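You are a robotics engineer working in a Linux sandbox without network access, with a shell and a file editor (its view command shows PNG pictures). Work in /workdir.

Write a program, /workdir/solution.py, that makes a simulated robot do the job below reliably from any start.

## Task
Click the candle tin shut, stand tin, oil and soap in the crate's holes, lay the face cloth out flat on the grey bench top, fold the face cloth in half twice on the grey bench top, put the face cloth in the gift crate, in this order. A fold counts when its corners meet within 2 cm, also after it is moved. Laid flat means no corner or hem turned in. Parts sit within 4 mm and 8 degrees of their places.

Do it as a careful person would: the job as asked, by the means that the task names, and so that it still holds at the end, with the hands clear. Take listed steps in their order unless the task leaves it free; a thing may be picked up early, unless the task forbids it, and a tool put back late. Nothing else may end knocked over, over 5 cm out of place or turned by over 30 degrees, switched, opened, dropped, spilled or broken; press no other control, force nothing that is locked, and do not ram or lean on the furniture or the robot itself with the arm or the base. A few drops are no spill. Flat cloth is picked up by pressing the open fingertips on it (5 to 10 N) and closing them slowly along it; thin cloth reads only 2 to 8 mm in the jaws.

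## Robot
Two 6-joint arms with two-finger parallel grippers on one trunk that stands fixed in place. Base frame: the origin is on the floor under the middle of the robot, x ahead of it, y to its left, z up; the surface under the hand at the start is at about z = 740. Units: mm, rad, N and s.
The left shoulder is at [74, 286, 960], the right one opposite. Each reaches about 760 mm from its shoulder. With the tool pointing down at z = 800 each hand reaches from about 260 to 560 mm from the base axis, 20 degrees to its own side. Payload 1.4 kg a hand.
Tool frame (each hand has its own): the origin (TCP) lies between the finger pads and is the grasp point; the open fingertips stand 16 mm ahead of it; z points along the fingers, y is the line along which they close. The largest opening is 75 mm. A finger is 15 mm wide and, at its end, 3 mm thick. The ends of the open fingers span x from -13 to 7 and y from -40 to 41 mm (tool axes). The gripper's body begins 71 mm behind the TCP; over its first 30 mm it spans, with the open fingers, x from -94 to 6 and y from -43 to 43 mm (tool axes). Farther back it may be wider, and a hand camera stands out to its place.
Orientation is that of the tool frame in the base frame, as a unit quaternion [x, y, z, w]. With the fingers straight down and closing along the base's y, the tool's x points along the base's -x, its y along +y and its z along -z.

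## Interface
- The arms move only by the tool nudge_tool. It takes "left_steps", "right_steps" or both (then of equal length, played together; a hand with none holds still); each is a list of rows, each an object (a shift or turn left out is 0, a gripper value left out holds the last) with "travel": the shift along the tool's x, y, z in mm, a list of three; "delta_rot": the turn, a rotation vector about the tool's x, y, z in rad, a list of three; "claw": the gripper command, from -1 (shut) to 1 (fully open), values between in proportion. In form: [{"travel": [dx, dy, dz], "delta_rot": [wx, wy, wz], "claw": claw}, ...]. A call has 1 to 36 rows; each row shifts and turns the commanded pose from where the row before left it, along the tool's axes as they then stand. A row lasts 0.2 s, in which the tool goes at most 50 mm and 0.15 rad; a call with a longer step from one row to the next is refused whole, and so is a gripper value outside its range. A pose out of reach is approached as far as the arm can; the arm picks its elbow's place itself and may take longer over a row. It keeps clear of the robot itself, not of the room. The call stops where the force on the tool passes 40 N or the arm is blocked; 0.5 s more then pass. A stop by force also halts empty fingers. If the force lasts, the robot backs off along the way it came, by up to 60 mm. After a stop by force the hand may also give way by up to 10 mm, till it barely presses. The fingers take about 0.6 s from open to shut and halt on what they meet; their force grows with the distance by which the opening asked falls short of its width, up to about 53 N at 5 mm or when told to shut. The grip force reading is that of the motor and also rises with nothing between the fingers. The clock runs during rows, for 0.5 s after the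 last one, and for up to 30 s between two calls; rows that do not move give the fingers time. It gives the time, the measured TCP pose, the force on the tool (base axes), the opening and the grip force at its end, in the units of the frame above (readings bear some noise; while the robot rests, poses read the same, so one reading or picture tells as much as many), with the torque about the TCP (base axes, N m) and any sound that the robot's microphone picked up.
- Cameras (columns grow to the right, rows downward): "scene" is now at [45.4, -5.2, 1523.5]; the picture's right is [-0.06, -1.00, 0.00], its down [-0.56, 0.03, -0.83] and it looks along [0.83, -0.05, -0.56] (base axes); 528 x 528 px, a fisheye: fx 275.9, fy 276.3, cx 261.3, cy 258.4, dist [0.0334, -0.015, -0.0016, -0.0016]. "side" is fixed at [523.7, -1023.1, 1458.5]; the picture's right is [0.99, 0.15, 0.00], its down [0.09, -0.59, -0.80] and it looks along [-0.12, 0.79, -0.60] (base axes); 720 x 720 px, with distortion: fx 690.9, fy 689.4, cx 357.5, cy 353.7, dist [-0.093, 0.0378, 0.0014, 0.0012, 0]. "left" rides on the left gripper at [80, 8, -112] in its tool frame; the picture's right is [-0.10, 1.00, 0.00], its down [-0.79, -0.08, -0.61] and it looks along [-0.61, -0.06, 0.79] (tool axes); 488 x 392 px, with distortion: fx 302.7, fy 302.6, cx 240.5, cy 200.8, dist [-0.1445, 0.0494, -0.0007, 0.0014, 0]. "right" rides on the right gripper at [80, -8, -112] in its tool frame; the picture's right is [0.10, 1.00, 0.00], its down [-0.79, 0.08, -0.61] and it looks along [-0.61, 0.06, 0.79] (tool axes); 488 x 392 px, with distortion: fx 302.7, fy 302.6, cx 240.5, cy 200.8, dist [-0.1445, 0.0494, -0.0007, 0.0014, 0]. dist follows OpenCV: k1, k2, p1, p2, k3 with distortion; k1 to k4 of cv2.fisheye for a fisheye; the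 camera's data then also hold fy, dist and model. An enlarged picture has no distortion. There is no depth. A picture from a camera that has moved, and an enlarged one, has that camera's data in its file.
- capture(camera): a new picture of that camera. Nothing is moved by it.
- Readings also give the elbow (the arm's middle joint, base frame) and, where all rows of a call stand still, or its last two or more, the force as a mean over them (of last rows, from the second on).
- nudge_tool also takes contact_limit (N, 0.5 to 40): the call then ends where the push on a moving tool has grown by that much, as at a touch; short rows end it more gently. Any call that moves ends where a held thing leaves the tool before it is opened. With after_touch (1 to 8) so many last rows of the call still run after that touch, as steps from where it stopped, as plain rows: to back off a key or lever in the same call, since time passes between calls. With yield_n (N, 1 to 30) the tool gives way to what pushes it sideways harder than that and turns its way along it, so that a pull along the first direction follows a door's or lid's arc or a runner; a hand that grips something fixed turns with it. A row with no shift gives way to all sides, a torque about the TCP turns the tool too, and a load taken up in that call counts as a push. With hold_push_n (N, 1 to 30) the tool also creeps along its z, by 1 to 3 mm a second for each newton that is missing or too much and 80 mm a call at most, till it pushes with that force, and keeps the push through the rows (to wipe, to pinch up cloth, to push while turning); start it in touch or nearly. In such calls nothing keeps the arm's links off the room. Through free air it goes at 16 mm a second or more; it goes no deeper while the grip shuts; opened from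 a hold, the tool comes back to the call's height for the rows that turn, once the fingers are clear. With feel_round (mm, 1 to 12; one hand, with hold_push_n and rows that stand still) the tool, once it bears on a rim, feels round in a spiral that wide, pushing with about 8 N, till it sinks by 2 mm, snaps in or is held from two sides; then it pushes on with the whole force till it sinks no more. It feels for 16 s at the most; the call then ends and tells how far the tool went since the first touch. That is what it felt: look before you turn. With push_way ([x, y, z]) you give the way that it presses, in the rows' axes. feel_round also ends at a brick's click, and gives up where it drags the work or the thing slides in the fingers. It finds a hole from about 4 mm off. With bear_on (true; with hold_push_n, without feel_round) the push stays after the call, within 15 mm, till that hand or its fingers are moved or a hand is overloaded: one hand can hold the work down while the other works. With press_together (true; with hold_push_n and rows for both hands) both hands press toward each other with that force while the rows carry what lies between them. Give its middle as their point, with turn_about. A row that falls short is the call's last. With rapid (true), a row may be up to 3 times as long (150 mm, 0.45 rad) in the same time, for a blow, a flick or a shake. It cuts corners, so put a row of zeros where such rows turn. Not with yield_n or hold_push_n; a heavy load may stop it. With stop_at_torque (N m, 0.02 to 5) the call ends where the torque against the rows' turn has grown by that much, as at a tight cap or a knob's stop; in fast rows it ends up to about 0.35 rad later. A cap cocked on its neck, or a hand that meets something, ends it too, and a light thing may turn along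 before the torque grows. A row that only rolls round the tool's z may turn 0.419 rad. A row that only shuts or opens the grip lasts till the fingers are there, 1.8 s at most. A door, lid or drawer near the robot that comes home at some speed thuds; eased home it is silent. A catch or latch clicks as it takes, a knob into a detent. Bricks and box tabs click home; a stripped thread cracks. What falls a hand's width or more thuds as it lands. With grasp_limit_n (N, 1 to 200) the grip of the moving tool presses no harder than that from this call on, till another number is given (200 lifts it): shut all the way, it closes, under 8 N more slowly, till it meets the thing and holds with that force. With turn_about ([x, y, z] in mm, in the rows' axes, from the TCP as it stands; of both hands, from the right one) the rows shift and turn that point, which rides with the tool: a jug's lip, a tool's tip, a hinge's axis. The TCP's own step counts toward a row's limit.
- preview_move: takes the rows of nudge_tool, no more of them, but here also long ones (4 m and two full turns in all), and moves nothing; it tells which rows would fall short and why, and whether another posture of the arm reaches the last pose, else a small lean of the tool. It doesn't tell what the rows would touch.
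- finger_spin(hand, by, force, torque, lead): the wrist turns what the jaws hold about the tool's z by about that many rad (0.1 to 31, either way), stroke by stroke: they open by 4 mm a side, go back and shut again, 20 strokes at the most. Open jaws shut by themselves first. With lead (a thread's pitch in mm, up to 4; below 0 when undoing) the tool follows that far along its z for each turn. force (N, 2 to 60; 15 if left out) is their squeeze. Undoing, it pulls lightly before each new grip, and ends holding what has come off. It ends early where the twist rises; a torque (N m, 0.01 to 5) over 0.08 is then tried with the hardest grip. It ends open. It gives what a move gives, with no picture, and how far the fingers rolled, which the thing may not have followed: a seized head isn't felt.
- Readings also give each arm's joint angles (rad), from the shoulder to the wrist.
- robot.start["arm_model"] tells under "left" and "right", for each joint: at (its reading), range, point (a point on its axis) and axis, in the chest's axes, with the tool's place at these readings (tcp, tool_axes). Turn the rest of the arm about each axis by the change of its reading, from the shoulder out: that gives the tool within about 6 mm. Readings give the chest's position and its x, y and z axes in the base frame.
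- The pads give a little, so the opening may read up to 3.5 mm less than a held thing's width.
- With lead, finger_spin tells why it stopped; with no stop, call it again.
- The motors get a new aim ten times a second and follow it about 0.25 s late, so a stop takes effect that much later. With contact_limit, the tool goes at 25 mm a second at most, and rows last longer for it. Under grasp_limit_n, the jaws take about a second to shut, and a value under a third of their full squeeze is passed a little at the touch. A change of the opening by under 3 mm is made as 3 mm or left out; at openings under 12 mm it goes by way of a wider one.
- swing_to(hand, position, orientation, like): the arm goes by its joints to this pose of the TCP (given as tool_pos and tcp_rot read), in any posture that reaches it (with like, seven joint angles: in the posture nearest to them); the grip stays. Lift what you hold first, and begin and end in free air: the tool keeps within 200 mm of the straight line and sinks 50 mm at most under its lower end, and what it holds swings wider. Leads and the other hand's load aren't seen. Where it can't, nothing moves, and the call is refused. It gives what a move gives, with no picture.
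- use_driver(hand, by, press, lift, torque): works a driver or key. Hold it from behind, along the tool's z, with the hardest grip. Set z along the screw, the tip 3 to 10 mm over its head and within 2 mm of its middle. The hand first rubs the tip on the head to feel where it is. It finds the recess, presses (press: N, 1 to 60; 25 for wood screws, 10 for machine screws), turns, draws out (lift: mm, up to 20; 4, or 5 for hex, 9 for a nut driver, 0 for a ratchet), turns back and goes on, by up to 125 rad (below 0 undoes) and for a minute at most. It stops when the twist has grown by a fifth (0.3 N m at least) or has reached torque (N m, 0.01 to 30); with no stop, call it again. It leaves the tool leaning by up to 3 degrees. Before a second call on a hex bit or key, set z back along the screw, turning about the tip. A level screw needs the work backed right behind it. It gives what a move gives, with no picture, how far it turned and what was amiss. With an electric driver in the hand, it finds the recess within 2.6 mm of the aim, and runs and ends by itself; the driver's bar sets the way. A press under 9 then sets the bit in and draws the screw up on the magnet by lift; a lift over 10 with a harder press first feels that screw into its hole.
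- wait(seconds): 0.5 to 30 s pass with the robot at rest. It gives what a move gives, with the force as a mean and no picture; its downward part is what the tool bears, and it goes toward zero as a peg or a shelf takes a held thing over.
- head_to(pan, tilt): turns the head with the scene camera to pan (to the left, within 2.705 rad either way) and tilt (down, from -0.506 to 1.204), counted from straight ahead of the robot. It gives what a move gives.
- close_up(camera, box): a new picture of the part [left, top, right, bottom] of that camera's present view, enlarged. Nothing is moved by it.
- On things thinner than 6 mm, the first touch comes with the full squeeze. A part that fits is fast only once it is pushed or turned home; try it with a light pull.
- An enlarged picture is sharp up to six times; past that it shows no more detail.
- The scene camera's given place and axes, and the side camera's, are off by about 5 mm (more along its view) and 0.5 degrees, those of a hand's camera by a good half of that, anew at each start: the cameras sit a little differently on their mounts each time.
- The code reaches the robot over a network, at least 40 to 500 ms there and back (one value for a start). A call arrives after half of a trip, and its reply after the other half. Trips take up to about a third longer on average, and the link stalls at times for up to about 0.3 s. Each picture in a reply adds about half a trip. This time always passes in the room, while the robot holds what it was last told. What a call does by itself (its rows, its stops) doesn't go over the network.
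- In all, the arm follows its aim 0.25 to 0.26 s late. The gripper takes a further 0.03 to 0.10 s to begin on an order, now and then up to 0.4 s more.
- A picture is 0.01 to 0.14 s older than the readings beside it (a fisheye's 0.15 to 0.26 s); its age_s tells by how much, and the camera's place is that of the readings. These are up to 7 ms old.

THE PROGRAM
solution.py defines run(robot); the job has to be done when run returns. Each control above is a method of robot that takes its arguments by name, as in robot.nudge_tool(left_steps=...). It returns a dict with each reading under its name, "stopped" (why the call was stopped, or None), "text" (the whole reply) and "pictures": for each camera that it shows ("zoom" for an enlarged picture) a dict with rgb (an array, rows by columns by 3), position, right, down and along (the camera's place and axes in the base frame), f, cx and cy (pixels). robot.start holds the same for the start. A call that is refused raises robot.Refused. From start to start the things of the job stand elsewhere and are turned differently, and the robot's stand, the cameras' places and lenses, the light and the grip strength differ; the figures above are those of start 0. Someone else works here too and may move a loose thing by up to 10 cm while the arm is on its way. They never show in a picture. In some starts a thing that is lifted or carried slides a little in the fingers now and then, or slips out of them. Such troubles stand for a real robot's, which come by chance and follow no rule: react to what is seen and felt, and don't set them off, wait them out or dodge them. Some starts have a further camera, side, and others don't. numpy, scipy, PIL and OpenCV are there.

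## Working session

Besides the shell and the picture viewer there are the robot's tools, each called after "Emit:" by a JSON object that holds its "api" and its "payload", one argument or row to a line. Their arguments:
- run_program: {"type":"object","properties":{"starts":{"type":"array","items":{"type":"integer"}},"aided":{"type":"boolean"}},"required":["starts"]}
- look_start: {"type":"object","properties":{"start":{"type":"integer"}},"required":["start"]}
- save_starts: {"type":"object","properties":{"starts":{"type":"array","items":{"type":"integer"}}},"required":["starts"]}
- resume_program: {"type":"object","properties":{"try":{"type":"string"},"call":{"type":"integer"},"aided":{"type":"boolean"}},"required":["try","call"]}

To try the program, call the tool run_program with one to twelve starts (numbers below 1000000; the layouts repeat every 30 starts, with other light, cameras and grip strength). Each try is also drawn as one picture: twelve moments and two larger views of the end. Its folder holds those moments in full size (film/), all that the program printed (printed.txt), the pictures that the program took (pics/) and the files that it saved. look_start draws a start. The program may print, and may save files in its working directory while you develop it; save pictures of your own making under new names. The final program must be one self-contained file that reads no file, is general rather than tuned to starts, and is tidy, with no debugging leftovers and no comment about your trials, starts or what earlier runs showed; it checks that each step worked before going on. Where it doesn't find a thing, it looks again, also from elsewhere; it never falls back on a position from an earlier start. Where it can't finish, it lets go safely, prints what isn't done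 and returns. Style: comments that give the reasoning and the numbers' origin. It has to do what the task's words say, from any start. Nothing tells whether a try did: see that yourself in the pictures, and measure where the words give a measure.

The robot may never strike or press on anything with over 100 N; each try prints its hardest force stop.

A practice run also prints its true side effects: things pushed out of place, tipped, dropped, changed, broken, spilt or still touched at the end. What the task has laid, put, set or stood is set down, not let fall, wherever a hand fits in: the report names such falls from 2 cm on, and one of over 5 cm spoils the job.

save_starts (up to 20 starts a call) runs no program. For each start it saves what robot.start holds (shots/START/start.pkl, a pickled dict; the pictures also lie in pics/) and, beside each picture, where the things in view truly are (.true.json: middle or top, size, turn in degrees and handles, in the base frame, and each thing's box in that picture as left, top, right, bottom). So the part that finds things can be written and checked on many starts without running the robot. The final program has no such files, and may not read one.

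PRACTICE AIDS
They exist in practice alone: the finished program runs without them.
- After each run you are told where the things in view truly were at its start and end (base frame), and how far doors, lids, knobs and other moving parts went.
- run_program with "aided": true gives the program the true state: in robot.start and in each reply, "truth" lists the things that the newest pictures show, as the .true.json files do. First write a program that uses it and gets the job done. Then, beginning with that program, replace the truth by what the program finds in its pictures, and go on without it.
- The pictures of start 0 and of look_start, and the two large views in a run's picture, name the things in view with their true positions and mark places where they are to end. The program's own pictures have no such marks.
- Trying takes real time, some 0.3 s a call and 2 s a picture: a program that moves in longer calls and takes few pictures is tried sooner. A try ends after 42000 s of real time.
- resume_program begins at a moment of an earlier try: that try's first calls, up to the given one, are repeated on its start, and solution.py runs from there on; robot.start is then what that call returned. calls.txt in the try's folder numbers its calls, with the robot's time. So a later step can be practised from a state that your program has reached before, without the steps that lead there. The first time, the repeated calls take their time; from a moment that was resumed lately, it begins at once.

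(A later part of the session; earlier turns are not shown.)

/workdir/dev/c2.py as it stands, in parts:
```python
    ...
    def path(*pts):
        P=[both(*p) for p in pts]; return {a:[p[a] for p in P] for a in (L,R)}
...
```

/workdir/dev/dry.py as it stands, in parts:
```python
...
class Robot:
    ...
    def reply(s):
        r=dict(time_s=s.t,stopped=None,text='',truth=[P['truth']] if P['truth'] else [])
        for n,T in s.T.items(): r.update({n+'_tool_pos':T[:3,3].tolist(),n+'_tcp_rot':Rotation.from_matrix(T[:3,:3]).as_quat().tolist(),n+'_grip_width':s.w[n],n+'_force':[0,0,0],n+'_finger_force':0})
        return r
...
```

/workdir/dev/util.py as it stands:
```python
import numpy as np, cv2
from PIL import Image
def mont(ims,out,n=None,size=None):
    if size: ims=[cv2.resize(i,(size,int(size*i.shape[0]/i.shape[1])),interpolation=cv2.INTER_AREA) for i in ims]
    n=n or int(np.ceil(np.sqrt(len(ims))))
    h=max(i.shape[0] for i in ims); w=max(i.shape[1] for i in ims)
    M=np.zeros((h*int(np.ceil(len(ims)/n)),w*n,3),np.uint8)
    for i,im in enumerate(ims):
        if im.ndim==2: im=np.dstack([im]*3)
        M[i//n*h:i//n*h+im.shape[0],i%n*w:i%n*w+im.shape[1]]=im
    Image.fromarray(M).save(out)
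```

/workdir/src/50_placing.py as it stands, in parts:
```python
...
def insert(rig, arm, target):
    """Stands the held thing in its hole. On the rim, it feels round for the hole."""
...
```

```bash
cd /workdir && cat src/80_job.py dev/r1.py dev/common.py dev/debug.py dev/build.py
```

```text
# ------------------------------------------------------------------ the job

def loose_things(rig):
    return [OIL, SOAP] + ([TIN] if rig.tin_shut else [OPEN_TIN, LID])


def clear_cloth(rig, rng):
    """Carries the cloth away from the crate and the small things, lifting it straight up from them."""
    outline = look_at_cloth(rig)
    try:
        home = apply(flat_sites(rig)[0][0], (135, 0, 0))[:2]
    except Trouble:
        home = apply(rig.bench, (0, 250, 0))[:2]
    for corner in sorted(outline.corners, key=lambda c: rng.normal(0, 0.3) - c.merit):
        carry = plan_corner_lay(rig, corner, home, 0.0)
        if carry:
            log_carry(carry)  #D
            return carry.run((0, 14, 0))
    raise Trouble("the cloth cannot be moved out of the way")


def shut_tin(rig):
    target = shifted(rig.places[OPEN_TIN], UP * LID_SEAT)
    plan = plan_transfer(rig, LID, [target])
    if plan and plan.cost < 0.7:
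        carry_to(rig, LID, plan, click_shut)
        rig.tin_shut = True
    else:       # the farther one is brought to where a hand can press straight down on both
        far, near = sorted((LID, OPEN_TIN), key=lambda thing: -norm(rig.places[thing][:2, 3]))
        move_thing(rig, far, at_height([350, np.clip(rig.places[near][1, 3], -300, 300)], 0))


def stand_in_hole(rig, thing):
    """Puts a thing in its hole; or first nearer to the hand that reaches the hole; or slides the
    crate so that its holes come within reach."""
    seat = seat_of(rig, thing)
    plan = plan_transfer(rig, thing, [seat])
    side = min((1, -1), key=lambda side: norm(seat[:3, 3] - arm_base(side)))
    handy = arm_base(side) + 330 * unit(seat[:3, 3] - arm_base(side))
    fresh = plan_transfer(rig, thing, [seat], start=standing(handy, bearing(handy - arm_base(side)), TABLE + 100))
    if plan and (not fresh or plan.cost < fresh.cost + 0.6):
        carry_to(rig, thing, plan, insert)
    elif fresh:
        move_thing(rig, thing, handy)
    else:
        goals = nearby_crates(rig)
        holes = [HOLES[other.name] for other in (TIN, OIL, SOAP) if not is_seated(rig, other)]
        slide_crate(rig, goals, beyond_reach(goals, holes, 600) / 25)


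def fill_crate(rig, rng):
    """Shuts the tin and stands the three things in their holes. Each round looks afresh and does
    the next thing that is needed, so whatever went wrong or was moved is simply done again."""
    last = None
    for _ in range(24):
        try:
            missing = look_round(rig, loose_things(rig))
            todo = [thing for thing in (TIN, OIL, SOAP) if not is_seated(rig, thing)]
            if not todo:
                return
            loose = rig.things(but=[CRATE] + [thing for thing in (TIN, OIL, SOAP) if thing not in todo])
            if missing or isinstance(last, NoWay) or distance(cloth_points(rig), loose).min() < 12:
                last = None
                clear_cloth(rig, rng)
            elif not rig.tin_shut:
                shut_tin(rig)
            else:
                stand_in_hole(rig, todo[0])
        except Trouble as trouble:
            log("trouble", trouble)  #D
            last = trouble
        budget()  #D
    raise last or Trouble("the things are not all in their holes")
def report(rig):
    G=gauge(rig)
    for n,th in (('candle tin',TIN),('candle tin',OPEN_TIN),('bottle',OIL),('cube',SOAP),('lid',LID)):
        t=true_thing(rig.truth,n)
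        if t and th in rig.places: log('   true',th.name,(G@standing(t['centre'],0))[:2,3]-rig.places[th][:2,3],t['foot_top_z'],t['tilt'])
def run(robot):
    DEBUG['wall']=1100
    rig=Rig(robot); survey(rig); rng=np.random.default_rng(0)
    look_round(rig,loose_things(rig)); report(rig); cp(rig,'cal')
    fill_crate(rig,rng); cp(rig,'filled'); restore_crate(rig); print('done',rig.time,wall())
def place_items(rig):
    G=gauge(rig)
    for n,th in (('candle tin',OPEN_TIN),('bottle',OIL),('cube',SOAP),('lid',LID)):
        t=true_thing(rig.start['truth'],n)
        if t: rig.places[th]=G@standing(t['centre'],np.radians(t['yaw']))
def cp(rig,tag,**kw): rig.park(); rig.note(rig.robot.wait(seconds=.5)); gauge(rig); checkpoint(rig,tag,tc=DEBUG['tc'],**kw)

# ---- development only
import os, pickle, time, traceback
np.set_printoptions(precision=1, suppress=True, linewidth=190)
DEBUG = {'n': 0, 'rig': None, 'show': True, 'dir': '.', 'ims': None}
def now():
    return DEBUG['rig'].time if DEBUG['rig'] is not None else 0.0
def log(*a):
    line = '%6.1f ' % now() + ' '.join('%.2f' % x if isinstance(x, (float, np.floating)) else str(x) for x in a)
    if DEBUG['rig'] is None: print(line)
    else: open('log.txt', 'a').write(line + '\n')
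def save_image(im, name):
    DEBUG['n'] += 1
    if DEBUG['ims'] is not None: DEBUG['ims'].append(im); return
    os.makedirs(DEBUG['dir'] + '/dbg', exist_ok=True)
    cv2.imwrite('%s/dbg/%03d_%s.jpg' % (DEBUG['dir'], DEBUG['n'], name.replace(' ', '_')), im[..., ::-1], [cv2.IMWRITE_JPEG_QUALITY, 90])
def show(view, points, name, note=''):
    if not DEBUG['show']: return
    im = view.rgb.astype(np.uint8).copy()
    for p in np.clip(view.pixels(points), -1e4, 1e4).reshape(-1, 2): cv2.circle(im, (int(p[0] * 8), int(p[1] * 8)), 5, (0, 255, 255), -1, cv2.LINE_AA, 3)
    cv2.putText(im, '%s %s t=%.0f' % (name, '%.2f' % note if isinstance(note, (float, np.floating)) else note, now()), (4, 14), 0, 0.45, (255, 255, 0), 1, cv2.LINE_AA)
    save_image(im, name)
def fmt(T):
    return '%s %s' % (T[:3, 3], np.degrees(tool_angles(T[:3, :3])) if T[2, 2] < 0.2 else np.degrees([yaw_of(T), lean_of(T)]))
def true_thing(T, name):
    for t in T or []:
        if t['name'].endswith(name) and 'centre' in t: return t
STATE = None
class Counted:
    def __init__(s, r): s._r = r; s.start = r.start; s.Refused = r.Refused; s.n = STATE['n'] if STATE else 0
    def __getattr__(s, k):
        f = getattr(s._r, k)
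        def g(**kw):
            s.n += 1; return f(**kw)
        return g
def all_things(): return {t.name: t for t in (CRATE, LID, OPEN_TIN, TIN, OIL, SOAP)}
def checkpoint(rig, tag, **extra):
    """Call right after a call that gives readings."""
    if not hasattr(rig.robot, 'n'): return
    hp = dict(rig.head_picture); hp['rgb'] = np.zeros((1, 1, 3), np.uint8)
    S = dict(n=rig.robot.n, arms=[dict(a.__dict__, held=a.held.name if a.held else None, lens=dict(a.lens, rgb=np.zeros((1, 1, 3), np.uint8))) for a in rig.arms], head_error=rig.head_error, bench=rig.bench,
             places={k.name: v for k, v in rig.places.items()}, cloth=rig.cloth, head_picture=hp, extra=extra, time=rig.time,
             more={k: v for k, v in rig.__dict__.items() if k in ('crate_home','tin_shut')})
    pickle.dump(S, open('state_%s.pkl' % tag, 'wb')); log('CHECKPOINT', tag, 'call', rig.robot.n)
def restore(robot):
    rig = Rig.__new__(Rig); S = STATE; rig.robot = robot; rig.arms = []
    for d in S['arms']:
        a = Arm.__new__(Arm); a.__dict__.update(d); a.lens = d.get('lens'); a.held = all_things().get(d['held']); rig.arms.append(a)
    for a in rig.arms:
        if a.lens: a.lens['rgb'] = np.zeros((392, 488, 3), np.uint8)
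    rig.head_error, rig.bench, rig.cloth, rig.head_picture, rig.time = S['head_error'], S['bench'], S['cloth'], S['head_picture'], S['time']
    rig.head_picture['rgb'] = np.zeros((528, 528, 3), np.uint8); rig.__dict__.update(S.get('more', {}))
    rig.places = {all_things()[k]: v for k, v in S['places'].items()}; rig.truth = None; rig.start = robot.start; DEBUG['rig'] = rig
    rig.__dict__.update(S['extra'].get('attrs', {}))
    return rig
SIDE_CAM = {}
def side_shot(rig, point, half, name='side'):
    if 'pic' not in SIDE_CAM: SIDE_CAM['pic'] = rig.picture('side')
    v = View(SIDE_CAM['pic'], camera_pose(SIDE_CAM['pic']))
    pic = rig.picture('side', v.box(np.asarray(point, float), half)); show(View(pic, camera_pose(pic)), np.zeros((0, 3)), 's_' + name)
def gauge(rig):
    if 'tc' not in DEBUG: DEBUG['tc'] = STATE['extra'].get('tc') if STATE else true_thing(rig.start.get('truth'), 'crate')
    tc = true_thing(rig.truth, 'crate') or DEBUG['tc']
    return rig.places[CRATE] @ inv(standing(tc['centre'], np.radians(tc['yaw']))) if tc else np.eye(4)
def true_corners(rig):
    t = true_thing(rig.truth, 'cloth')
    return apply(gauge(rig), t['own_corners']) if t else np.zeros((0, 3))
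def ints(a): return np.round(a).astype(int).tolist()
def save_view(rig, v, name, **kw):
    save_image(v.rgb.astype(np.uint8), name)
    pickle.dump(dict(rgb=v.rgb.astype(np.uint8), focal=v.focal, centre=v.centre, radial=v.radial, tangential=v.tangential, T=v.T, bench=rig.bench, crate=rig.places[CRATE], C=true_corners(rig), arms=[a.T for a in rig.arms], openings=[a.opening for a in rig.arms], **kw), open('dbg/%03d_%s.pkl' % (DEBUG['n'], name), 'wb'))
def watch(rig, carry, name, F, corners=None):
    log_carry(carry); C = true_corners(rig)
    if not len(C): return
    if corners is not None: DEBUG['idx'] = [int(np.argmin(norm(C[:, :2] - q))) for q in corners]
    ia, ib, ic, id_ = DEBUG['idx']; order = DEBUG['idx'] if name == 'f1' else [ic, ib, ia, id_] if DEBUG['side'] > 0 else [id_, ia, ib, ic]
    DEBUG['frame'] = (F, order, name, sorted(carry.holds, key=lambda a: -a.side), carry); trace(rig, 'before')
def trace(rig, tag):
    if 'frame' not in DEBUG or not len(true_corners(rig)): return
    F, order, name, arms, carry = DEBUG['frame']
    if name == 'st' and tag in ('hung', 'laid', 'after'): F = carry.site
    C = apply(inv(F), true_corners(rig)[order]); P = C[:, :2]
    log('  T', name, tag, [a.opening for a in arms], ints(C), [ints(apply(inv(F), fingertips(a.T))) for a in arms] if tag != 'after' else
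        'RES L %s R %s' % (ints(C[0] - C[3]), ints(C[1] - C[2])) if name == 'f1' else 'RES %s SPREAD %.0f' % (ints(P[1:] - P[0]), norm(P[:, None] - P).max()))
    if name + ' ' + tag in DEBUG.get('hand', ()): save_view(rig, rig.hand_view(arms[0]), name + '_hand_' + tag, F=F, order=order)
    if name + ' ' + tag in DEBUG.get('head', ()): save_view(rig, rig.close_view(fingertips(arms[0].T), 150), name + '_head_' + tag, F=F, order=order)
    if tag == 'after': del DEBUG['frame']
def draw_outline(o, size=390, C=(), note=''):
    half = max(norm(o.rim - o.centre).max() + 15, 130); cell = 2 * half / size
    im, grid = plan_view(o.view, o.view.rgb, o.centre, half, cell, TABLE + 3); im = np.ascontiguousarray(im[::-1, ::-1]).astype(np.uint8)
    P = lambda p: tuple(int(v) for v in (o.centre + half - np.asarray(p)[:2])[::-1] / cell)
    for p in o.rim[::2]: cv2.circle(im, P(p), 0, (0, 255, 255))
    for c in o.corners:
        if c.merit < -1.5: continue
        cv2.line(im, P(c.xy), P(c.xy + 20 * c.first), (0, 255, 0)); cv2.line(im, P(c.xy), P(c.xy + 20 * c.second), (0, 255, 0))
        q = np.clip(P(c.xy - 6 * (c.first + c.second)), (0, 10), size - 30); cv2.putText(im, '%.1f' % c.merit, tuple(map(int, q)), 0, .5, (255, 255, 255), 1, cv2.LINE_AA)
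    for p in C: cv2.circle(im, P(p), 3, (0, 0, 255), -1)
    cv2.putText(im, note, (4, size - 6), 0, .55, (255, 255, 0), 1, cv2.LINE_AA)
    return im
def show_cloth(rig, o):
    C = true_corners(rig); t = true_thing(rig.truth, 'cloth') or {}
    log('CLOTH area %.2f' % (o.area / CLOTH ** 2), 'sides', o.sides.round(), 'true', t.get('lies_open'), norm(C - np.roll(C, -1, 0))[:4].round(), t.get('top_z'))
    save_image(draw_outline(o, 390, C, 't=%.0f a=%.2f' % (now(), o.area / CLOTH ** 2)), 'cloth')
    v = o.view; pickle.dump(dict(rgb=v.rgb.astype(np.uint8), f=v.focal[0], cx=v.centre[0] + .5, cy=v.centre[1] + .5, T=v.T, bench=rig.bench, crate=rig.places[CRATE], C=C, truth=t), open('dbg/%03d_cloth.pkl' % DEBUG['n'], 'wb'))
def variant(tag):
    """A number of its own for each of several tries that run at once."""
    os.makedirs('/workdir/dev/locks', exist_ok=True)
    for k in range(1000):
        try: os.mkdir('/workdir/dev/locks/%s_%d' % (tag, k)); return k
        except FileExistsError: pass
WALL0 = time.time()
def wall(): return time.time() - WALL0
class Timeout(BaseException): pass
def budget():
    if wall() > DEBUG.get('wall', 1e9): raise Timeout()
def log_carry(c):
    if isinstance(c, Scoop): return log('scoop', c.arm.name, np.degrees(tool_angles(c.R))[:2].round().tolist(), fmt(c.start), '->', fmt(c.site), c.cost, 'back', getattr(c, 'back', None), 'slack', c.slack())
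    log('carry', [(a.name, np.degrees(tool_angles(h.R))[:2].round().tolist()) for a, h in c.holds.items()], fmt(c.start), '->', fmt(c.site), c.cost, 'rows', len(c.frames))
import sys,glob,re
final='--final' in sys.argv
src=''.join(open(f).read() for f in sorted(glob.glob('/workdir/src/*.py')))
if final:
    src=''.join(l for l in src.splitlines(True) if not l.rstrip().endswith('#D'))
else:
    src+='\n'+open('/workdir/dev/debug.py').read()
    for f in sys.argv[1:]:
        if f.endswith('.pkl'): src+='\nSTATE=pickle.loads(%r)\n'%open(f,'rb').read()
        elif not f.startswith('--'): src+='\n'+open(f).read()
if not final and '\ndef run(' in src:
    src+='''
_run = run
def run(robot):
    try: _run(Counted(robot))
    except Timeout: log("TIMEOUT")
    except Exception:
        log(traceback.format_exc()); print('CRASH', ' | '.join(l.strip() for l in traceback.format_exc().splitlines()[-7:] if '~~' not in l and '^^' not in l))
'''
out='/workdir/dev/sol.py' if '--lib' in sys.argv else '/workdir/solution.py'
open(out,'w').write(src.rstrip()+'\n'); compile(src,out,'exec'); print(out,len(src.splitlines()),'lines')
```

```bash
cd /workdir && python3 dev/build.py dev/common.py dev/r1.py
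```

```text
/workdir/solution.py 2581 lines
```

Emit:
{"api": "run_program", "payload": {
  "starts": [0,3,13,28],
  "aided": true
}}

```text
start 0: the program ran to its end; ended at 338 s after 171 calls; force stops 0; side effects: none; picture: runs/028_start0/film.png
truly, at the start (base frame, mm): gift crate middle [620.0, -352.0, 760.0], turned 7.0 degrees; copper candle tin middle [496.0, -80.0, 765.0], turned -51.0 degrees; bath oil bottle middle [429.0, -222.0, 778.0], turned 119.0 degrees; soap cube middle [397.0, -542.0, 757.0], turned -177.0 degrees; copper tin lid middle [398.0, -325.0, 746.0], turned -107.0 degrees; face cloth middle [575.0, 29.0, 762.0], its own corners [[608.0, 85.0, 743.0], [513.0, 42.0, 743.0], [528.0, -123.0, 743.0], [637.0, 88.0, 743.0]], 32% lying open; grey bench top top [573.0, -50.0, 740.0], turned -90.0 degrees; gift crate top [583.0, -357.0, 745.0], turned 7.0 degrees
truly, at the end (base frame, mm): gift crate middle [620.0, -352.0, 760.0], turned 7.0 degrees; copper candle tin middle [496.0, -80.0, 765.0], turned -51.0 degrees; bath oil bottle middle [429.0, -222.0, 778.0], turned 119.0 degrees; soap cube middle [397.0, -542.0, 757.0], turned -177.0 degrees; copper tin lid middle [399.0, -323.0, 746.0], turned -108.0 degrees; face cloth middle [453.0, 286.0, 750.0], its own corners [[458.0, 378.0, 743.0], [478.0, 141.0, 743.0], [442.0, 124.0, 750.0], [523.0, 342.0, 743.0]], 41% lying open; grey bench top top [573.0, -50.0, 740.0], turned -90.0 degrees; gift crate top [583.0, -357.0, 745.0], turned 7.0 degrees

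start 3: the program ran to its end; ended at 323 s after 196 calls; force stops 1, the hardest at 49 N; side effects: none; picture: runs/028_start3/film.png
truly, at the start (base frame, mm): gift crate middle [523.0, -332.0, 760.0], turned 133.0 degrees; copper candle tin middle [259.0, -358.0, 765.0], turned -14.0 degrees; bath oil bottle middle [231.0, -285.0, 778.0], turned 8.0 degrees; soap cube middle [276.0, -484.0, 757.0], turned -59.0 degrees; copper tin lid middle [298.0, -268.0, 746.0], turned -83.0 degrees; face cloth middle [462.0, 2.0, 765.0], its own corners [[470.0, 77.0, 743.0], [416.0, -7.0, 743.0], [492.0, -147.0, 743.0], [484.0, 78.0, 743.0]], 28% lying open; gift crate top [549.0, -360.0, 745.0], turned 133.0 degrees
truly, at the end (base frame, mm): gift crate middle [523.0, -332.0, 760.0], turned 133.0 degrees; copper candle tin middle [301.0, -272.0, 765.0], turned -30.0 degrees; bath oil bottle middle [231.0, -285.0, 778.0], turned 8.0 degrees; soap cube middle [276.0, -484.0, 757.0], turned -59.0 degrees; copper tin lid middle [301.0, -272.0, 786.0], turned -87.0 degrees; face cloth middle [388.0, 214.0, 753.0], its own corners [[342.0, 416.0, 754.0], [474.0, 168.0, 772.0], [436.0, 33.0, 743.0], [394.0, 241.0, 743.0]], 39% lying open; grey bench top top [473.0, 0.0, 740.0], turned -90.0 degrees; gift crate top [549.0, -360.0, 745.0], turned 133.0 degrees

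start 13: the program ran to its end; ended at 267 s after 108 calls; force stops 0; side effects: none; picture: runs/028_start13/film.png
truly, at the start (base frame, mm): gift crate middle [630.0, -238.0, 760.0], turned -126.0 degrees; copper candle tin middle [512.0, 12.0, 765.0], turned -168.0 degrees; bath oil bottle middle [343.0, -402.0, 778.0], turned -151.0 degrees; soap cube middle [373.0, -312.0, 757.0], turned 54.0 degrees; copper tin lid middle [367.0, -204.0, 746.0], turned -159.0 degrees; face cloth middle [450.0, 103.0, 767.0], its own corners [[495.0, 150.0, 743.0], [397.0, 108.0, 743.0], [387.0, -40.0, 743.0], [522.0, 148.0, 743.0]], 28% lying open; grey bench top top [573.0, 50.0, 740.0], turned -90.0 degrees; gift crate top [652.0, -208.0, 745.0], turned -126.0 degrees
truly, at the end (base frame, mm): gift crate middle [630.0, -238.0, 760.0], turned -126.0 degrees; copper candle tin middle [512.0, 12.0, 765.0], turned -168.0 degrees; bath oil bottle middle [343.0, -402.0, 778.0], turned -151.0 degrees; soap cube middle [373.0, -312.0, 757.0], turned 54.0 degrees; copper tin lid middle [367.0, -204.0, 746.0], turned -159.0 degrees; face cloth middle [523.0, 234.0, 749.0], its own corners [[307.0, 246.0, 752.0], [503.0, 224.0, 743.0], [715.0, 134.0, 754.0], [529.0, 254.0, 743.0]], 49% lying open; grey bench top top [573.0, 50.0, 740.0], turned -90.0 degrees; gift crate top [652.0, -208.0, 745.0], turned -126.0 degrees

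start 28: the program ran to its end; ended at 334 s after 190 calls; force stops 0; side effects: none; picture: runs/028_start28/film.png
truly, at the start (base frame, mm): gift crate middle [485.0, -300.0, 760.0], turned -75.0 degrees; copper candle tin middle [229.0, -229.0, 765.0], turned -115.0 degrees; bath oil bottle middle [235.0, -372.0, 778.0], turned -106.0 degrees; soap cube middle [227.0, -433.0, 757.0], turned 127.0 degrees; copper tin lid middle [231.0, 5.0, 746.0], turned 44.0 degrees; face cloth middle [333.0, 30.0, 765.0], its own corners [[395.0, 84.0, 743.0], [292.0, 53.0, 743.0], [269.0, -96.0, 743.0], [437.0, 59.0, 745.0]], 30% lying open; grey bench top top [423.0, 0.0, 740.0], turned -90.0 degrees; gift crate top [475.0, -264.0, 745.0], turned -75.0 degrees
truly, at the end (base frame, mm): gift crate middle [485.0, -300.0, 760.0], turned -75.0 degrees; copper candle tin middle [254.0, -10.0, 765.0], turned -119.0 degrees; bath oil bottle middle [235.0, -372.0, 778.0], turned -106.0 degrees; soap cube middle [227.0, -433.0, 757.0], turned 127.0 degrees; copper tin lid middle [254.0, -10.0, 786.0], turned 45.0 degrees; face cloth middle [389.0, 187.0, 749.0], its own corners [[460.0, -6.0, 751.0], [444.0, 245.0, 743.0], [265.0, 359.0, 743.0], [448.0, 182.0, 743.0]], 50% lying open; grey bench top top [423.0, 0.0, 740.0], turned -90.0 degrees; gift crate top [475.0, -264.0, 745.0], turned -75.0 degrees
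```

```bash
cd /workdir; for s in 0 3 13 28; do echo == $s; cat runs/028_start$s/printed.txt | head -5; grep -v "sight\|adjust" runs/028_start$s/log.txt | cut -c1-260 | head -60; done
```

```text
== 0
  68.3 crate [ 625.1 -359.6  740. ] [7. 0.] 0.90 moved [-0.2 -0.1]
  68.3 locate oil [ 434.7 -227.9  740. ] [-0.3  0. ] score 0.89 share 0.41
  68.3 locate oil [ 424.4 -220.8  753.9] [153.6  90.  175.1] score 0.58 share 0.16
  68.3 locate soap [ 400.1 -548.   740. ] [2.8 0. ] score 1.18 share 0.70
  68.3 locate open tin [502.7 -86.8 740. ] [0. 0.] score 1.04 share 0.68
  68.3 locate lid [504.2 -86.7 740. ] [-0.8  0. ] score 0.71 share 0.24
  68.3 locate lid [ 402.7 -330.6  740. ] [0.1 0. ] score 1.15 share 0.69
  68.3    true open tin [-1.7 -0.9] [740.0, 790.0] 0
  68.3    true oil [-0.6 -1.8] [740.0, 816.0] 0
  68.3    true soap [ 2.1 -1.7] [740.0, 774.0] 0
  68.3    true lid [ 0.5 -2.1] [740.0, 753.0] 0
  75.0 CHECKPOINT cal call 48
  76.6 crate [ 625.1 -359.6  740. ] [7. 0.] 0.90 moved [ 0. -0.]
  79.6 CLOTH area 0.30 sides [259.  91. 189.  92.] true 0.32 [104. 166. 237.  29.] 803.00
  79.6 carry [('left', [45.0, 0.0])] [595.2  96.5 740. ] [-98.3   0. ] -> [428.4 397.3 740. ] [-79.9   0. ] 1.48 rows 61
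  98.7 pinch 0 36.00 left [599.   95.9 761.8] [-53.7  26.8   0.6] off [ 8.2 -6.3  5. ] w 4.10 [-0.8  0.4  9.5]
 124.6 crate [ 625.1 -359.6  740. ] [7. 0.] 0.90 moved [-0. -0.]
 124.6 transfer lid right [ 402.7 -330.6  758.5] [ 0.1  0.  -0. ] -> [502.7 -86.8 798.5] [135.   0.  -0.] 0.05
 129.7 locate lid [ 399.2 -331.8  740. ] [0.5 0. ] score 1.11 share 0.68
 136.8 gripped lid 55.30 off [ 0.6  0.5 -1.2] [ 2.9 -0.1  0.4]
 143.7 hold lid 0.78 shift [ 0.5 -0.7  0.6] lean 0.14 [0.1 0.1 0.3]
 143.7 seat open tin 0.31 shift [ 0.3 -0.6  0.7] [-0.   0.2]
 151.3 hold lid 0.60 shift [-0.3 -0.1  0.7] lean 0.17 [0.1 0.1 0.3]
 156.7    stop: stopped in row 5 (right hand): the force on the tool changed by as much as was asked; the  [] 506.2734983721392
 156.7 lowered lid [-0.7  0.7  0.9] [1.8 0.2 2. ] 
 160.3 trouble the open tin is not where it was
 164.8 crate [ 625.1 -359.6  740. ] [7. 0.] 0.91 moved [ 0. -0.]
 164.8 transfer lid right [ 402.  -329.9  758.5] [-104.9    0.     0. ] -> [502.7 -86.8 798.5] [135.   0.  -0.] 0.05
 169.5 locate lid [ 402.6 -331.4  740. ] [-134.4    0. ] score 1.09 share 0.49
 176.6 gripped lid 55.40 off [-1.  -0.3 -0.4] [ 0.8 -0.5 -0.7]
 185.9 hold lid 0.80 shift [ 0.4 -0.6  0.7] lean 0.61 [0.1 0.1 0.3]
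 185.9 seat open tin 0.32 shift [ 0.8 -0.5 -0.8] [-0.   0.8]
 196.2 hold lid 0.76 shift [-0.  0. -0.] lean 0.24 [0.1 0.1 0.3]
 201.4    stop: stopped in row 5 (right hand): the force on the tool changed by as much as was asked; the  [] 511.308463773172
 201.4 lowered lid [0.1 0.4 0.5] [-1.2  0.7 -0.3] 
 204.9 trouble the open tin is not where it was
 209.5 crate [ 625.1 -359.6  740. ] [7. 0.] 0.91 moved [-0.  0.]
 209.5 transfer lid right [ 402.1 -329.4  758.5] [-104.9    0.     0. ] -> [502.7 -86.8 798.5] [135.   0.  -0.] 0.05
 214.4 locate lid [ 402.4 -329.7  740. ] [120.9   0. ] score 1.10 share 0.56
 221.5 gripped lid 55.40 off [ 0.1  0.1 -1.1] [-0.3 -0.2 -0.4]
 230.7 hold lid 0.78 shift [ 0.5 -0.6  1. ] lean 0.41 [0.1 0.1 0.3]
 230.7 seat open tin 0.29 shift [0.8 0.2 0.2] [0.  1.2]
 241.1 hold lid 0.76 shift [-0.  0. -0.] lean 0.18 [0.1 0.1 0.3]
 246.1    stop: stopped in row 5 (right hand): the force on the tool changed by as much as was asked; the  [] 511.39173806528515
 246.1 lowered lid [-0.6 -0.3  1. ] [-0.4  0.2  1.5] 
 249.4 trouble the open tin is not where it was
 253.8 crate [ 625.1 -359.6  740. ] [7. 0.] 0.91 moved [0. 0.]
 253.8 transfer lid right [ 401.5 -329.6  758.5] [-105.2    0.     0. ] -> [502.7 -86.8 798.5] [135.   0.  -0.] 0.05
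 258.5 locate lid [ 401.7 -329.9  740. ] [116.6   0. ] score 1.10 share 0.54
 265.5 gripped lid 55.40 off [-0.5 -1.2 -0.7] [0.5 0.3 0.2]
 274.6 hold lid 0.79 shift [ 0.8 -0.9  0.7] lean 0.89 [0.1 0.1 0.3]
 274.6 seat open tin 0.31 shift [ 0.2 -0.3  0.5] [-0.   0.2]
 284.9 hold lid 0.75 shift [-0.  -0.1 -0.1] lean 0.25 [0.1 0.1 0.3]
 290.0    stop: stopped in row 5 (right hand): the force on the tool changed by as much as was asked; the  [] 510.65020391116536
 290.0 lowered lid [-1.3  0.6  0.4] [1.2 0.5 1.7] 
 293.5 trouble the open tin is not where it was
 297.8 crate [ 625.1 -359.6  740. ] [7. 0.] 0.90 moved [-0. -0.]
 297.8 transfer lid right [ 400.1 -329.   758.5] [-105.3    0.     0. ] -> [502.7 -86.8 798.5] [135.   0.  -0.] 0.05
 302.8 locate lid [ 400.5 -329.5  740. ] [122.5   0. ] score 1.09 share 0.49
 309.7 gripped lid 55.40 off [ 0.1 -0.6 -0.1] [-0.7 -1.1  2.5]
== 3
  55.5 crate [ 525.2 -333.2  740. ] [133.2   0. ] 0.90 moved [-0.4 -0.2]
  55.5 locate oil [ 233.2 -285.1  740. ] [0.1 0. ] score 0.81 share 0.47
  55.5 locate oil [ 227.9 -271.   753.9] [-50.5  90.  -12.4] score 0.56 share 0.12
  55.5 locate soap [ 277.7 -484.7  740. ] [31.1  0. ] score 1.20 share 0.82
  55.5 locate open tin [ 261.2 -357.5  740. ] [-0.7  0. ] score 1.08 share 0.63
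  55.5 locate lid [ 262.3 -358.7  740. ] [0.7 0. ] score 0.57 share 0.18
  55.5 locate lid [ 300.  -268.3  740. ] [0.9 0. ] score 1.14 share 0.71
  55.5    true open tin [ 0.1 -2.5] [740.0, 790.0] 0
  55.5    true oil [-0.1 -1.9] [740.0, 816.0] 0
  55.5    true soap [ 0.9 -1.3] [740.0, 774.0] 0
  55.5    true lid [ 0.  -1.5] [740.0, 753.0] 0
  60.3 CHECKPOINT cal call 48
  61.5 crate [ 525.4 -333.1  740. ] [133.2   0. ] 0.90 moved [0.2 0.1]
  61.5 transfer lid right [ 300.  -268.3  758.5] [ 0.9  0.  -0. ] -> [ 261.2 -357.5  798.5] [14.3 -0.  -0. ] 0.00
  65.9 locate lid [ 296.9 -267.9  740. ] [-0.7  0. ] score 1.12 share 0.61
  71.8 gripped lid 55.20 off [ 0.5  0.5 -0.2] [-0.2 -0.1  3.3]
  74.9 hold lid 0.77 shift [-2.1 -0.5  1.2] lean 0.80 [0.1 0.1 0.3]
  74.9 seat open tin 0.00 shift [0.3 0.1 0.1] [-0.  0.]
  78.7 hold lid 0.72 shift [ 0.2  0.1 -0.3] lean 0.65 [0.1 0.1 0.3]
  82.8    stop: stopped in row 5 (right hand): the force on the tool changed by as much as was asked; the  [] 472.1336409253747
  82.8 lowered lid [-0.4  0.2  1.1] [0.6 0.1 1. ] 
  85.8 trouble the open tin is not where it was
  90.0 crate [ 525.5 -333.1  740. ] [133.2   0. ] 0.92 moved [ 0.1 -0. ]
  90.0 locate open tin [ 338.  -404.4  740. ] [-0.8  0. ] score 1.16 share 0.67
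  90.0 transfer lid right [ 299.6 -268.1  758.5] [-14.5   0.    0. ] -> [ 338.  -404.4  798.5] [-0.8  0.  -0. ] 0.00
  94.9 locate lid [ 301.3 -268.4  740. ] [-16.4   0. ] score 1.12 share 0.59
 100.8 gripped lid 55.40 off [ 0.2 -0.3 -0.6] [-0.5 -0.6  1.7]
 104.0 hold lid 0.80 shift [-2.   0.1  1.4] lean 1.51 [0.1 0.1 0.3]
 104.0 seat open tin 0.44 shift [-1.6  0.   1.5] [-0.9  0.3]
 107.8 hold lid 0.70 shift [ 0.1  0.1 -0.1] lean 1.14 [0.1 0.1 0.3]
 112.0    stop: stopped in row 5 (right hand): the force on the tool changed by as much as was asked; the  [] 477.9314767223482
 112.0 lowered lid [ 0.  -0.4  1.3] [-0.6 -0.3 -0.3] 
 114.8 trouble the open tin is not where it was
 119.1 crate [ 525.5 -333.1  740. ] [133.2   0. ] 0.92 moved [0. 0.]
 119.1 transfer lid right [ 299.6 -268.5  758.5] [-14.6   0.    0. ] -> [ 338.  -404.4  798.5] [-0.8  0.  -0. ] 0.00
 123.1 locate lid [ 301.5 -269.8  740. ] [-16.9   0. ] score 1.11 share 0.59
 129.0 gripped lid 55.40 off [-1.1  1.3 -0.4] [1.1 0.2 0.7]
 132.1 hold lid 0.83 shift [-2.4  0.1  1.6] lean 0.66 [0.1 0.1 0.3]
 132.1 seat open tin 0.49 shift [-1.5  0.1  1.2] [-0.2  0.3]
 137.3    stop: stopped in row 3 (right hand): the force on the tool changed by as much as was asked; the  [] 513.4297286156518
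 137.3 lowered lid [0.3 0.4 9.6] [-0.4  0.1 -0.3] 
 147.2 pushed {'hold_push_n': 8, 'feel_round': 4} [-2.2 -2.   1. ] [-0.1  0.3 -0.2] {'stopped': 'stopped in row 12 (right hand): it sank and bears again, or is held from two sides; the commanded pose is now the measured one', 'time_s': 147.2, 'the right tool w
 150.3 pushed {'hold_push_n': 12} [-2.7 -2.4 -2.9] [ 0.7  2.  13.9] {'stopped': None, 'time_s': 150.3, 'heard': 'snap'}
 153.4 pushed {'hold_push_n': 20} [-3.6 -2.3 -7.9] [-0.2 -0.1 17.3] {'stopped': None, 'time_s': 153.4}
 156.6 pushed {'hold_push_n': 30} [ -7.2  -0.9 -11.2] [ 3.3 -0.4 29.9] {'stopped': None, 'time_s': 156.6}
 159.9 hold lid 0.58 shift [ 0.9 -0.7  6.1] lean 1.02 [0.2 0.1 0.4]
 161.6    stop: stopped in row 2 (right hand): the force on the tool passed its limit at 49 N (the reading [] 472.6155749691982
 162.8    stop: stopped in row 2 (right hand): the force on the tool changed by as much as was asked; the  [] 472.42292618808744
 162.8 lowered lid [-0.1 -2.7 41.7] [ 0.5 -0.1  1.9] 
 165.8 trouble the lid did not click
 169.7 crate [ 525.5 -333.1  740. ] [133.2   0. ] 0.90 moved [-0. -0.]
 169.7 locate open tin [ 306.9 -275.6  740. ] [-1.6  0. ] score 1.01 share 0.29
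 169.7 locate lid [ 321.4 -288.6  740. ] [1.1 0. ] score 0.97 share 0.39
 175.2 locate open tin [ 308.3 -268.9  740. ] [0. 0.] score 0.16
 178.1 locate open tin [ 304.1 -277.6  740. ] [0. 0.] score 0.48
 181.8 locate open tin [ 301.4 -267.9  740. ] [0. 0.] score 0.49
 188.0 locate open tin [ 300.4 -274.6  740. ] [-0.5  0. ] score 0.72 share 0.42
 188.0 transfer lid right [ 320.4 -288.   759.2] [-28.9   8.6   0. ] -> [ 299.2 -274.6  799.2] [-0.5  8.6  0. ] 0.17
 194.4 locate lid [ 335.3 -273.6  740. ] [1.1 0. ] score 0.16
 194.4 trouble the lid is not where it was
== 13
  67.6 crate [ 633.3 -238.9  740. ] [-125.7    0. ] 0.94 moved [-0.2 -0. ]
  67.6 locate oil [ 347.2 -403.   740. ] [-1.9  0. ] score 0.88 share 0.57
  67.6 locate oil [ 339.1 -392.4  753.9] [-58.6  90.    6.9] score 0.61 share 0.23
  67.6 locate soap [ 376.4 -312.9  740. ] [-35.6   0. ] score 1.12 share 0.61
  67.6 locate open tin [ 354.1 -195.5  740. ] [0.8 0. ] score 0.73 share 0.34
  67.6 locate lid [ 370.2 -204.6  740. ] [0.7 0. ] score 1.17 share 0.72
  67.6 locate open tin [259.4  16.7 740. ] [0. 0.] score 0.11
  67.6 locate open tin [515.9  11.8 740. ] [-0.7  0. ] score 0.76 share 0.56
  67.6    true open tin [-1.9 -1.4] [740.0, 790.0] 0
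  67.6    true oil [ 0.  -1.4] [740.0, 816.0] 0
  67.6    true soap [ 0.3 -1.4] [740.0, 774.0] 0
  67.6    true lid [-0.1 -1.7] [740.0, 753.0] 0
  75.1 CHECKPOINT cal call 49
  76.6 crate [ 633.1 -239.   740. ] [-125.7    0. ] 0.94 moved [-0.2 -0.1]
  79.8 CLOTH area 0.31 sides [235. 132. 154. 115.] true 0.28 [107. 148. 231.  27.] 809.00
  79.8 carry [('left', [180.0, 0.0])] [410.1 -20.5 740. ] [45.6  0. ] -> [500.9 401.8 740. ] [-98.5   0. ] 0.49 rows 68
  96.2 pinch 0 36.00 left [413.5 -18.7 756.7] [-134.7   -1.4    0. ] off [3.6 2.2 0.7] w 4.00 [-0.6 -2.  10.5]
 122.7 crate [ 633.1 -239.   740. ] [-125.7    0. ] 0.94 moved [ 0. -0.]
 126.0 CLOTH area 0.47 sides [398.  32. 398.  28.] true 0.47 [158. 263. 190. 224.] 774.00
 126.0 carry [('left', [180.0, 0.0])] [445.4  43.8 740. ] [75.9  0. ] -> [500.9 401.8 740. ] [-98.5   0. ] 0.49 rows 64
 140.4 pinch 0 36.00 left [445.   42.7 756.8] [-104.3   -1.    -0.8] off [-0.6 -0.8  0.9] w 3.60 [ 0.  -2.9  8.8]
 166.8 crate [ 633.1 -239.   740. ] [-125.7    0. ] 0.94 moved [-0. -0.]
 166.8 locate oil [ 347.2 -403.   740. ] [-2.1  0. ] score 0.89 share 0.57
 166.8 locate oil [ 339.1 -392.5  753.9] [-58.6  90.    7. ] score 0.62 share 0.23
 171.2 CLOTH area 0.54 sides [402.  64. 385.  21.] true 0.53 [254. 231. 228. 288.] 770.00
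 171.2 carry [('left', [180.0, 0.0])] [356.6  66.9 740. ] [34.8  0. ] -> [500.9 401.8 740. ] [-98.5   0. ] 0.49 rows 69
 192.4 pinch 0 36.00 left [360.9  68.5 757.9] [-145.6   -1.5   -0.1] off [4.7 1.9 1.9] w 4.20 [ 0.  -1.   9.1]
 221.9 crate [ 633.1 -239.   740. ] [-125.7    0. ] 0.94 moved [-0.  0.]
 221.9 locate oil [ 347.2 -403.   740. ] [-1.8  0. ] score 0.88 share 0.57
 221.9 locate oil [ 339.1 -392.5  753.9] [-59.3  90.    7.7] score 0.62 share 0.23
 226.1 CLOTH area 0.49 sides [298.  64. 360. 168.] true 0.48 [186. 224. 186. 222.] 774.00
 226.1 carry [('left', [0.0, 0.0])] [452.4  46.2 740. ] [77.8  0. ] -> [328.  238.9 740. ] [1.1 0. ] 1.71 rows 73
 240.5 pinch 0 36.00 left [453.   41.8 756.1] [78.  -1.   0.3] off [ 0.5 -4.7  0.2] w 4.00 [ 1.3  0.9 11.2]
 267.3 TIMEOUT
== 28
  49.2 crate [ 481.4 -301.   740. ] [-75.   0.] 0.95 moved [0. 0.]
  49.2 locate oil [ 231.7 -372.8  740. ] [-0.7  0. ] score 0.85 share 0.46
  49.2 locate oil [ 225.4 -357.4  753.9] [-151.1   90.    87.7] score 0.58 share 0.12
  49.2 locate soap [ 223.1 -433.1  740. ] [37.1  0. ] score 1.12 share 0.79
  49.2 locate open tin [219.8   5.  740. ] [-1.  0.] score 0.99 share 0.44
  49.2 locate lid [229.    5.8 740. ] [1.5 0. ] score 1.07 share 0.66
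  49.2 locate open tin [ 226.1 -229.   740. ] [-0.8  0. ] score 1.04 share 0.73
  49.2    true open tin [-0.7 -1. ] [740.0, 790.0] 0
  49.2    true oil [-0.4 -0.2] [740.0, 816.0] 0
  49.2    true soap [ 0.2 -0.9] [740.0, 774.0] 0
  49.2    true lid [-1.6 -1.8] [740.0, 753.0] 0
  52.4 CHECKPOINT cal call 48
  53.4 crate [ 481.4 -301.   740. ] [-75.   0.] 0.94 moved [-0. -0.]
  55.3 CLOTH area 0.30 sides [242. 102. 166. 129.] true 0.30 [108. 151. 229.  49.] 805.00
  55.3 carry [('left', [180.0, 0.0])] [286.7 -76.4 740. ] [44.5  0. ] -> [293.4 377.9 740. ] [-64.5   0. ] 0.35 rows 72
  69.3 pinch 0 36.00 left [287.2 -75.7 760. ] [-135.8   -1.     0.1] off [0.6 0.9 4. ] w 4.00 [-1.9  1.8  9.8]
  93.5 crate [ 481.4 -301.   740. ] [-75.   0.] 0.95 moved [ 0. -0.]
  93.5 locate oil [ 231.8 -372.8  740. ] [-0.8  0. ] score 0.85 share 0.45
  93.5 locate oil [ 228.8 -358.3  753.9] [134.3  90.  157.3] score 0.58 share 0.15
  93.5 transfer lid right [229.    5.8 758.5] [61.5  0.   0. ] -> [ 226.1 -229.   798.5] [59.2 -0.   0. ] 0.00
  99.4 locate lid [226.9  10.6 740. ] [2.5 0. ] score 1.09 share 0.45
 104.9 gripped lid 55.10 off [ 0.1 -1.5  0.6] [0.4 2.9 5.7]
 108.2 hold lid 0.79 shift [-0.3 -0.  -0.1] lean 5.53 [0.1 0.1 0.3]
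 108.2 seat open tin 0.58 shift [-2.9  2.7  0.2] [0.1 0.9]
 113.0    stop: stopped in row 5 (right hand): the force on the tool changed by as much as was asked; the  [] 420.62451600196664
 113.0 lowered lid [-0.5 -0.7  6.6] [1.  0.6 0.6] 
 116.0 pushed {'hold_push_n': 12} [-0.5 -0.4  4.9] [ 0.3  1.1 10.6] {'stopped': None, 'time_s': 116.0}
 118.9 pushed {'hold_push_n': 20} [-0.7 -1.1  2. ] [-0.7  0.  20.3] {'stopped': None, 'time_s': 118.9}
 121.9 pushed {'hold_push_n': 30} [-0.7 -1.  -6.6] [ 0.4  1.6 17.8] {'stopped': None, 'time_s': 121.9}
 126.3 hold lid 0.53 shift [ 0.3 -0.3 10.9] lean 15.49 [0.1 0.2 0.4]
 129.6    stop: stopped in row 3 (right hand): the force on the tool changed by as much as was asked; the  [] 186.3091376241175
 129.6 lowered lid [-0.2 -1.9 15.8] [1.8 2.8 6.9] 
 132.3 trouble the lid did not click
 138.0 crate [ 481.4 -301.   740. ] [-75.   0.] 0.95 moved [0. 0.]
 138.0 locate oil [ 231.8 -372.8  740. ] [-0.7  0. ] score 0.85 share 0.46
 138.0 locate oil [ 225.4 -357.3  753.9] [-145.9   90.    82.5] score 0.58 share 0.11
 138.0 transfer lid right [228.8   3.8 758.5] [61.8  0.   0. ] -> [ 226.1 -229.   798.5] [59.2 -0.   0. ] 0.00
 144.1 locate lid [233.1   3.4 740. ] [0.6 0. ] score 1.11 share 0.44
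 149.6 gripped lid 54.70 off [-0.6 -1.2  0.4] [-0.5  3.   4.7]
 152.7 hold lid 0.85 shift [-1.3 -1.8  2.7] lean 0.65 [0.1 0.1 0.3]
 152.7 seat open tin 0.58 shift [-2.5  2.3  0. ] [0.4 0.4]
 157.5    stop: stopped in row 5 (right hand): the force on the tool changed by as much as was asked; the  [] 408.5592269587074
 157.5 lowered lid [-1.1 -0.6  2.7] [ 2.1 -0.5  2.8] 
 160.5 pushed {'hold_push_n': 12} [-1.5 -0.8  1.7] [ 0.8  0.9 12.2] {'stopped': None, 'time_s': 160.5}
 163.4 pushed {'hold_push_n': 20} [-1.5 -0.8  0.3] [ 1.1  1.5 19.8] {'stopped': None, 'time_s': 163.4, 'heard': 'snap'}
 166.4 pushed {'hold_push_n': 30} [ -1.9  -1.3 -12.2] [ 0.5  1.9 14.9] {'stopped': None, 'time_s': 166.4}
 169.6 hold lid 0.58 shift [ 0.3  0.2 13. ] lean 1.32 [0.1 0.2 0.4]
 173.6    stop: stopped in row 4 (right hand): the force on the tool changed by as much as was asked; the  [] 214.6687555203901
 173.6 lowered lid [-2.4 -1.3 15.3] [-0.1  2.1 12.6] 
 176.2 trouble the lid did not click
 181.6 crate [ 481.4 -301.   740. ] [-75.   0.] 0.95 moved [ 0. -0.]
 181.6 locate oil [ 231.8 -372.8  740. ] [-0.6  0. ] score 0.85 share 0.47
 181.6 locate oil [ 224.4 -357.5  753.9] [-128.1   90.    65.9] score 0.58 share 0.13
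 181.6 locate open tin [255.4  -8.6 740. ] [1.5 0. ] score 1.04 share 0.33
 181.6 locate lid [266.8  -9.1 740. ] [-0.9  0. ] score 1.01 share 0.56
 187.7 locate open tin [260.6  -0.5 740. ] [0. 0.] score 0.18
 195.7 locate open tin [246.9  -6.  740. ] [-0.3  0. ] score 0.74 share 0.28
 203.9 locate open tin [249.  -0. 740.] [0.1 0. ] score 0.72 share 0.29
 203.9 locate open tin [ 474.3 -177.4  740. ] [0. 0.] score 0.05
 208.1 locate open tin [246.   -9.6 740. ] [3.6 0. ] score 0.52 share 0.32
```

```bash
cd /workdir && cat dev/dm.py; ls runs/028_start0/dbg | tr '\n' ' ' | cut -c1-1500; echo; ls runs/028_start3/dbg | tr '\n' ' '| cut -c1-1500; echo; ls runs/028_start28/dbg | tr '\n' ' '| cut -c1-1500
```

```text
# montage of debug pictures: dm.py run_dir [pattern] [first:last] [cols] [size]
import sys,glob; sys.path.insert(0,'/workdir/dev')
from util import *
a=sys.argv[1:]; pat=a[1] if len(a)>1 else ''
F=[f for d in a[0].split(',') for f in sorted(glob.glob(f'/workdir/runs/{d}/dbg/*.jpg')) if any(p in f.split('/')[-1] for p in pat.split(','))]
if len(a)>2: F=eval('F[%s]'%a[2]) if ':' in a[2] else [F[int(i)] for i in a[2].split(',')]
n=int(a[3]) if len(a)>3 else 4; size=int(a[4]) if len(a)>4 else 1560//n
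print([f.split('/')[-1][:-4] for f in F])
mont([cv2.imread(f)[...,::-1] for f in F],'/workdir/dev/m1.png',n,size)
001_bench.jpg 002_crate.jpg 003_crate.jpg 004_crate.jpg 005_crate.jpg 006_crate.jpg 007_crate.jpg 008_crate.jpg 009_crate.jpg 010_crate.jpg 011_crate.jpg 012_crate.jpg 013_crate.jpg 014_bench.jpg 015_crate.jpg 016_oil.jpg 017_oil.jpg 018_soap.jpg 019_open_tin.jpg 020_lid.jpg 021_lid.jpg 022_crate.jpg 023_cloth.jpg 023_cloth.pkl 024_crate.jpg 025_lid.jpg 026_lid.jpg 027_open_tin.jpg 028_lid.jpg 029_crate.jpg 030_lid.jpg 031_lid.jpg 032_open_tin.jpg 033_lid.jpg 034_crate.jpg 035_lid.jpg 036_lid.jpg 037_open_tin.jpg 038_lid.jpg 039_crate.jpg 040_lid.jpg 041_lid.jpg 042_open_tin.jpg 043_lid.jpg 044_crate.jpg 045_lid.jpg 046_lid.jpg 047_open_tin.jpg 048_lid.jpg 

001_bench.jpg 002_crate.jpg 003_crate.jpg 004_crate.jpg 005_crate.jpg 006_crate.jpg 007_crate.jpg 008_crate.jpg 009_crate.jpg 010_crate.jpg 011_crate.jpg 012_crate.jpg 013_crate.jpg 014_bench.jpg 015_crate.jpg 016_oil.jpg 017_oil.jpg 018_soap.jpg 019_open_tin.jpg 020_lid.jpg 021_lid.jpg 022_crate.jpg 023_lid.jpg 024_lid.jpg 025_open_tin.jpg 026_lid.jpg 027_crate.jpg 028_open_tin.jpg 029_lid.jpg 030_lid.jpg 031_open_tin.jpg 032_lid.jpg 033_crate.jpg 034_lid.jpg 035_lid.jpg 036_open_tin.jpg 037_lid.jpg 038_lid.jpg 039_crate.jpg 040_open_tin.jpg 041_lid.jpg 042_open_tin.jpg 043_crate.jpg 044_cloth.jpg 044_cloth.pkl 045_crate.jpg 046_cloth.jpg 046_cloth.pkl 

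001_bench.jpg 002_crate.jpg 003_crate.jpg 004_crate.jpg 005_crate.jpg 006_crate.jpg 007_crate.jpg 008_crate.jpg 009_crate.jpg 010_crate.jpg 011_crate.jpg 012_crate.jpg 013_crate.jpg 014_bench.jpg 015_crate.jpg 016_oil.jpg 017_oil.jpg 018_soap.jpg 019_open_tin.jpg 020_lid.jpg 021_open_tin.jpg 022_crate.jpg 023_cloth.jpg 023_cloth.pkl 024_crate.jpg 025_oil.jpg 026_oil.jpg 027_lid.jpg 028_lid.jpg 029_open_tin.jpg 030_lid.jpg 031_lid.jpg 032_crate.jpg 033_oil.jpg 034_oil.jpg 035_lid.jpg 036_lid.jpg 037_open_tin.jpg 038_lid.jpg 039_lid.jpg 040_crate.jpg 041_oil.jpg 042_oil.jpg 043_open_tin.jpg 044_lid.jpg 045_open_tin.jpg 046_open_tin.jpg 047_open_tin.jpg 048_cloth.jpg 048_cloth.pkl 049_crate.jpg 050_oil.jpg 051_oil.jpg 052_open_tin.jpg 053_cloth.jpg 053_cloth.pkl 
```

```bash
cd /workdir
python3 - <<'E'
import sys,glob; sys.path.insert(0,'dev')
from util import *
F=['runs/028_start0/dbg/025_lid.jpg','runs/028_start0/dbg/026_lid.jpg','runs/028_start0/dbg/027_open_tin.jpg','runs/028_start3/dbg/025_open_tin.jpg','runs/028_start3/dbg/036_open_tin.jpg','runs/028_start28/dbg/027_lid.jpg','runs/028_start28/dbg/028_lid.jpg','runs/028_start28/dbg/029_open_tin.jpg','runs/028_start28/dbg/036_lid.jpg']
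mont([cv2.imread(f)[...,::-1] for f in F],'dev/m1.png',3,488)
E
```

```text
(no output)
```

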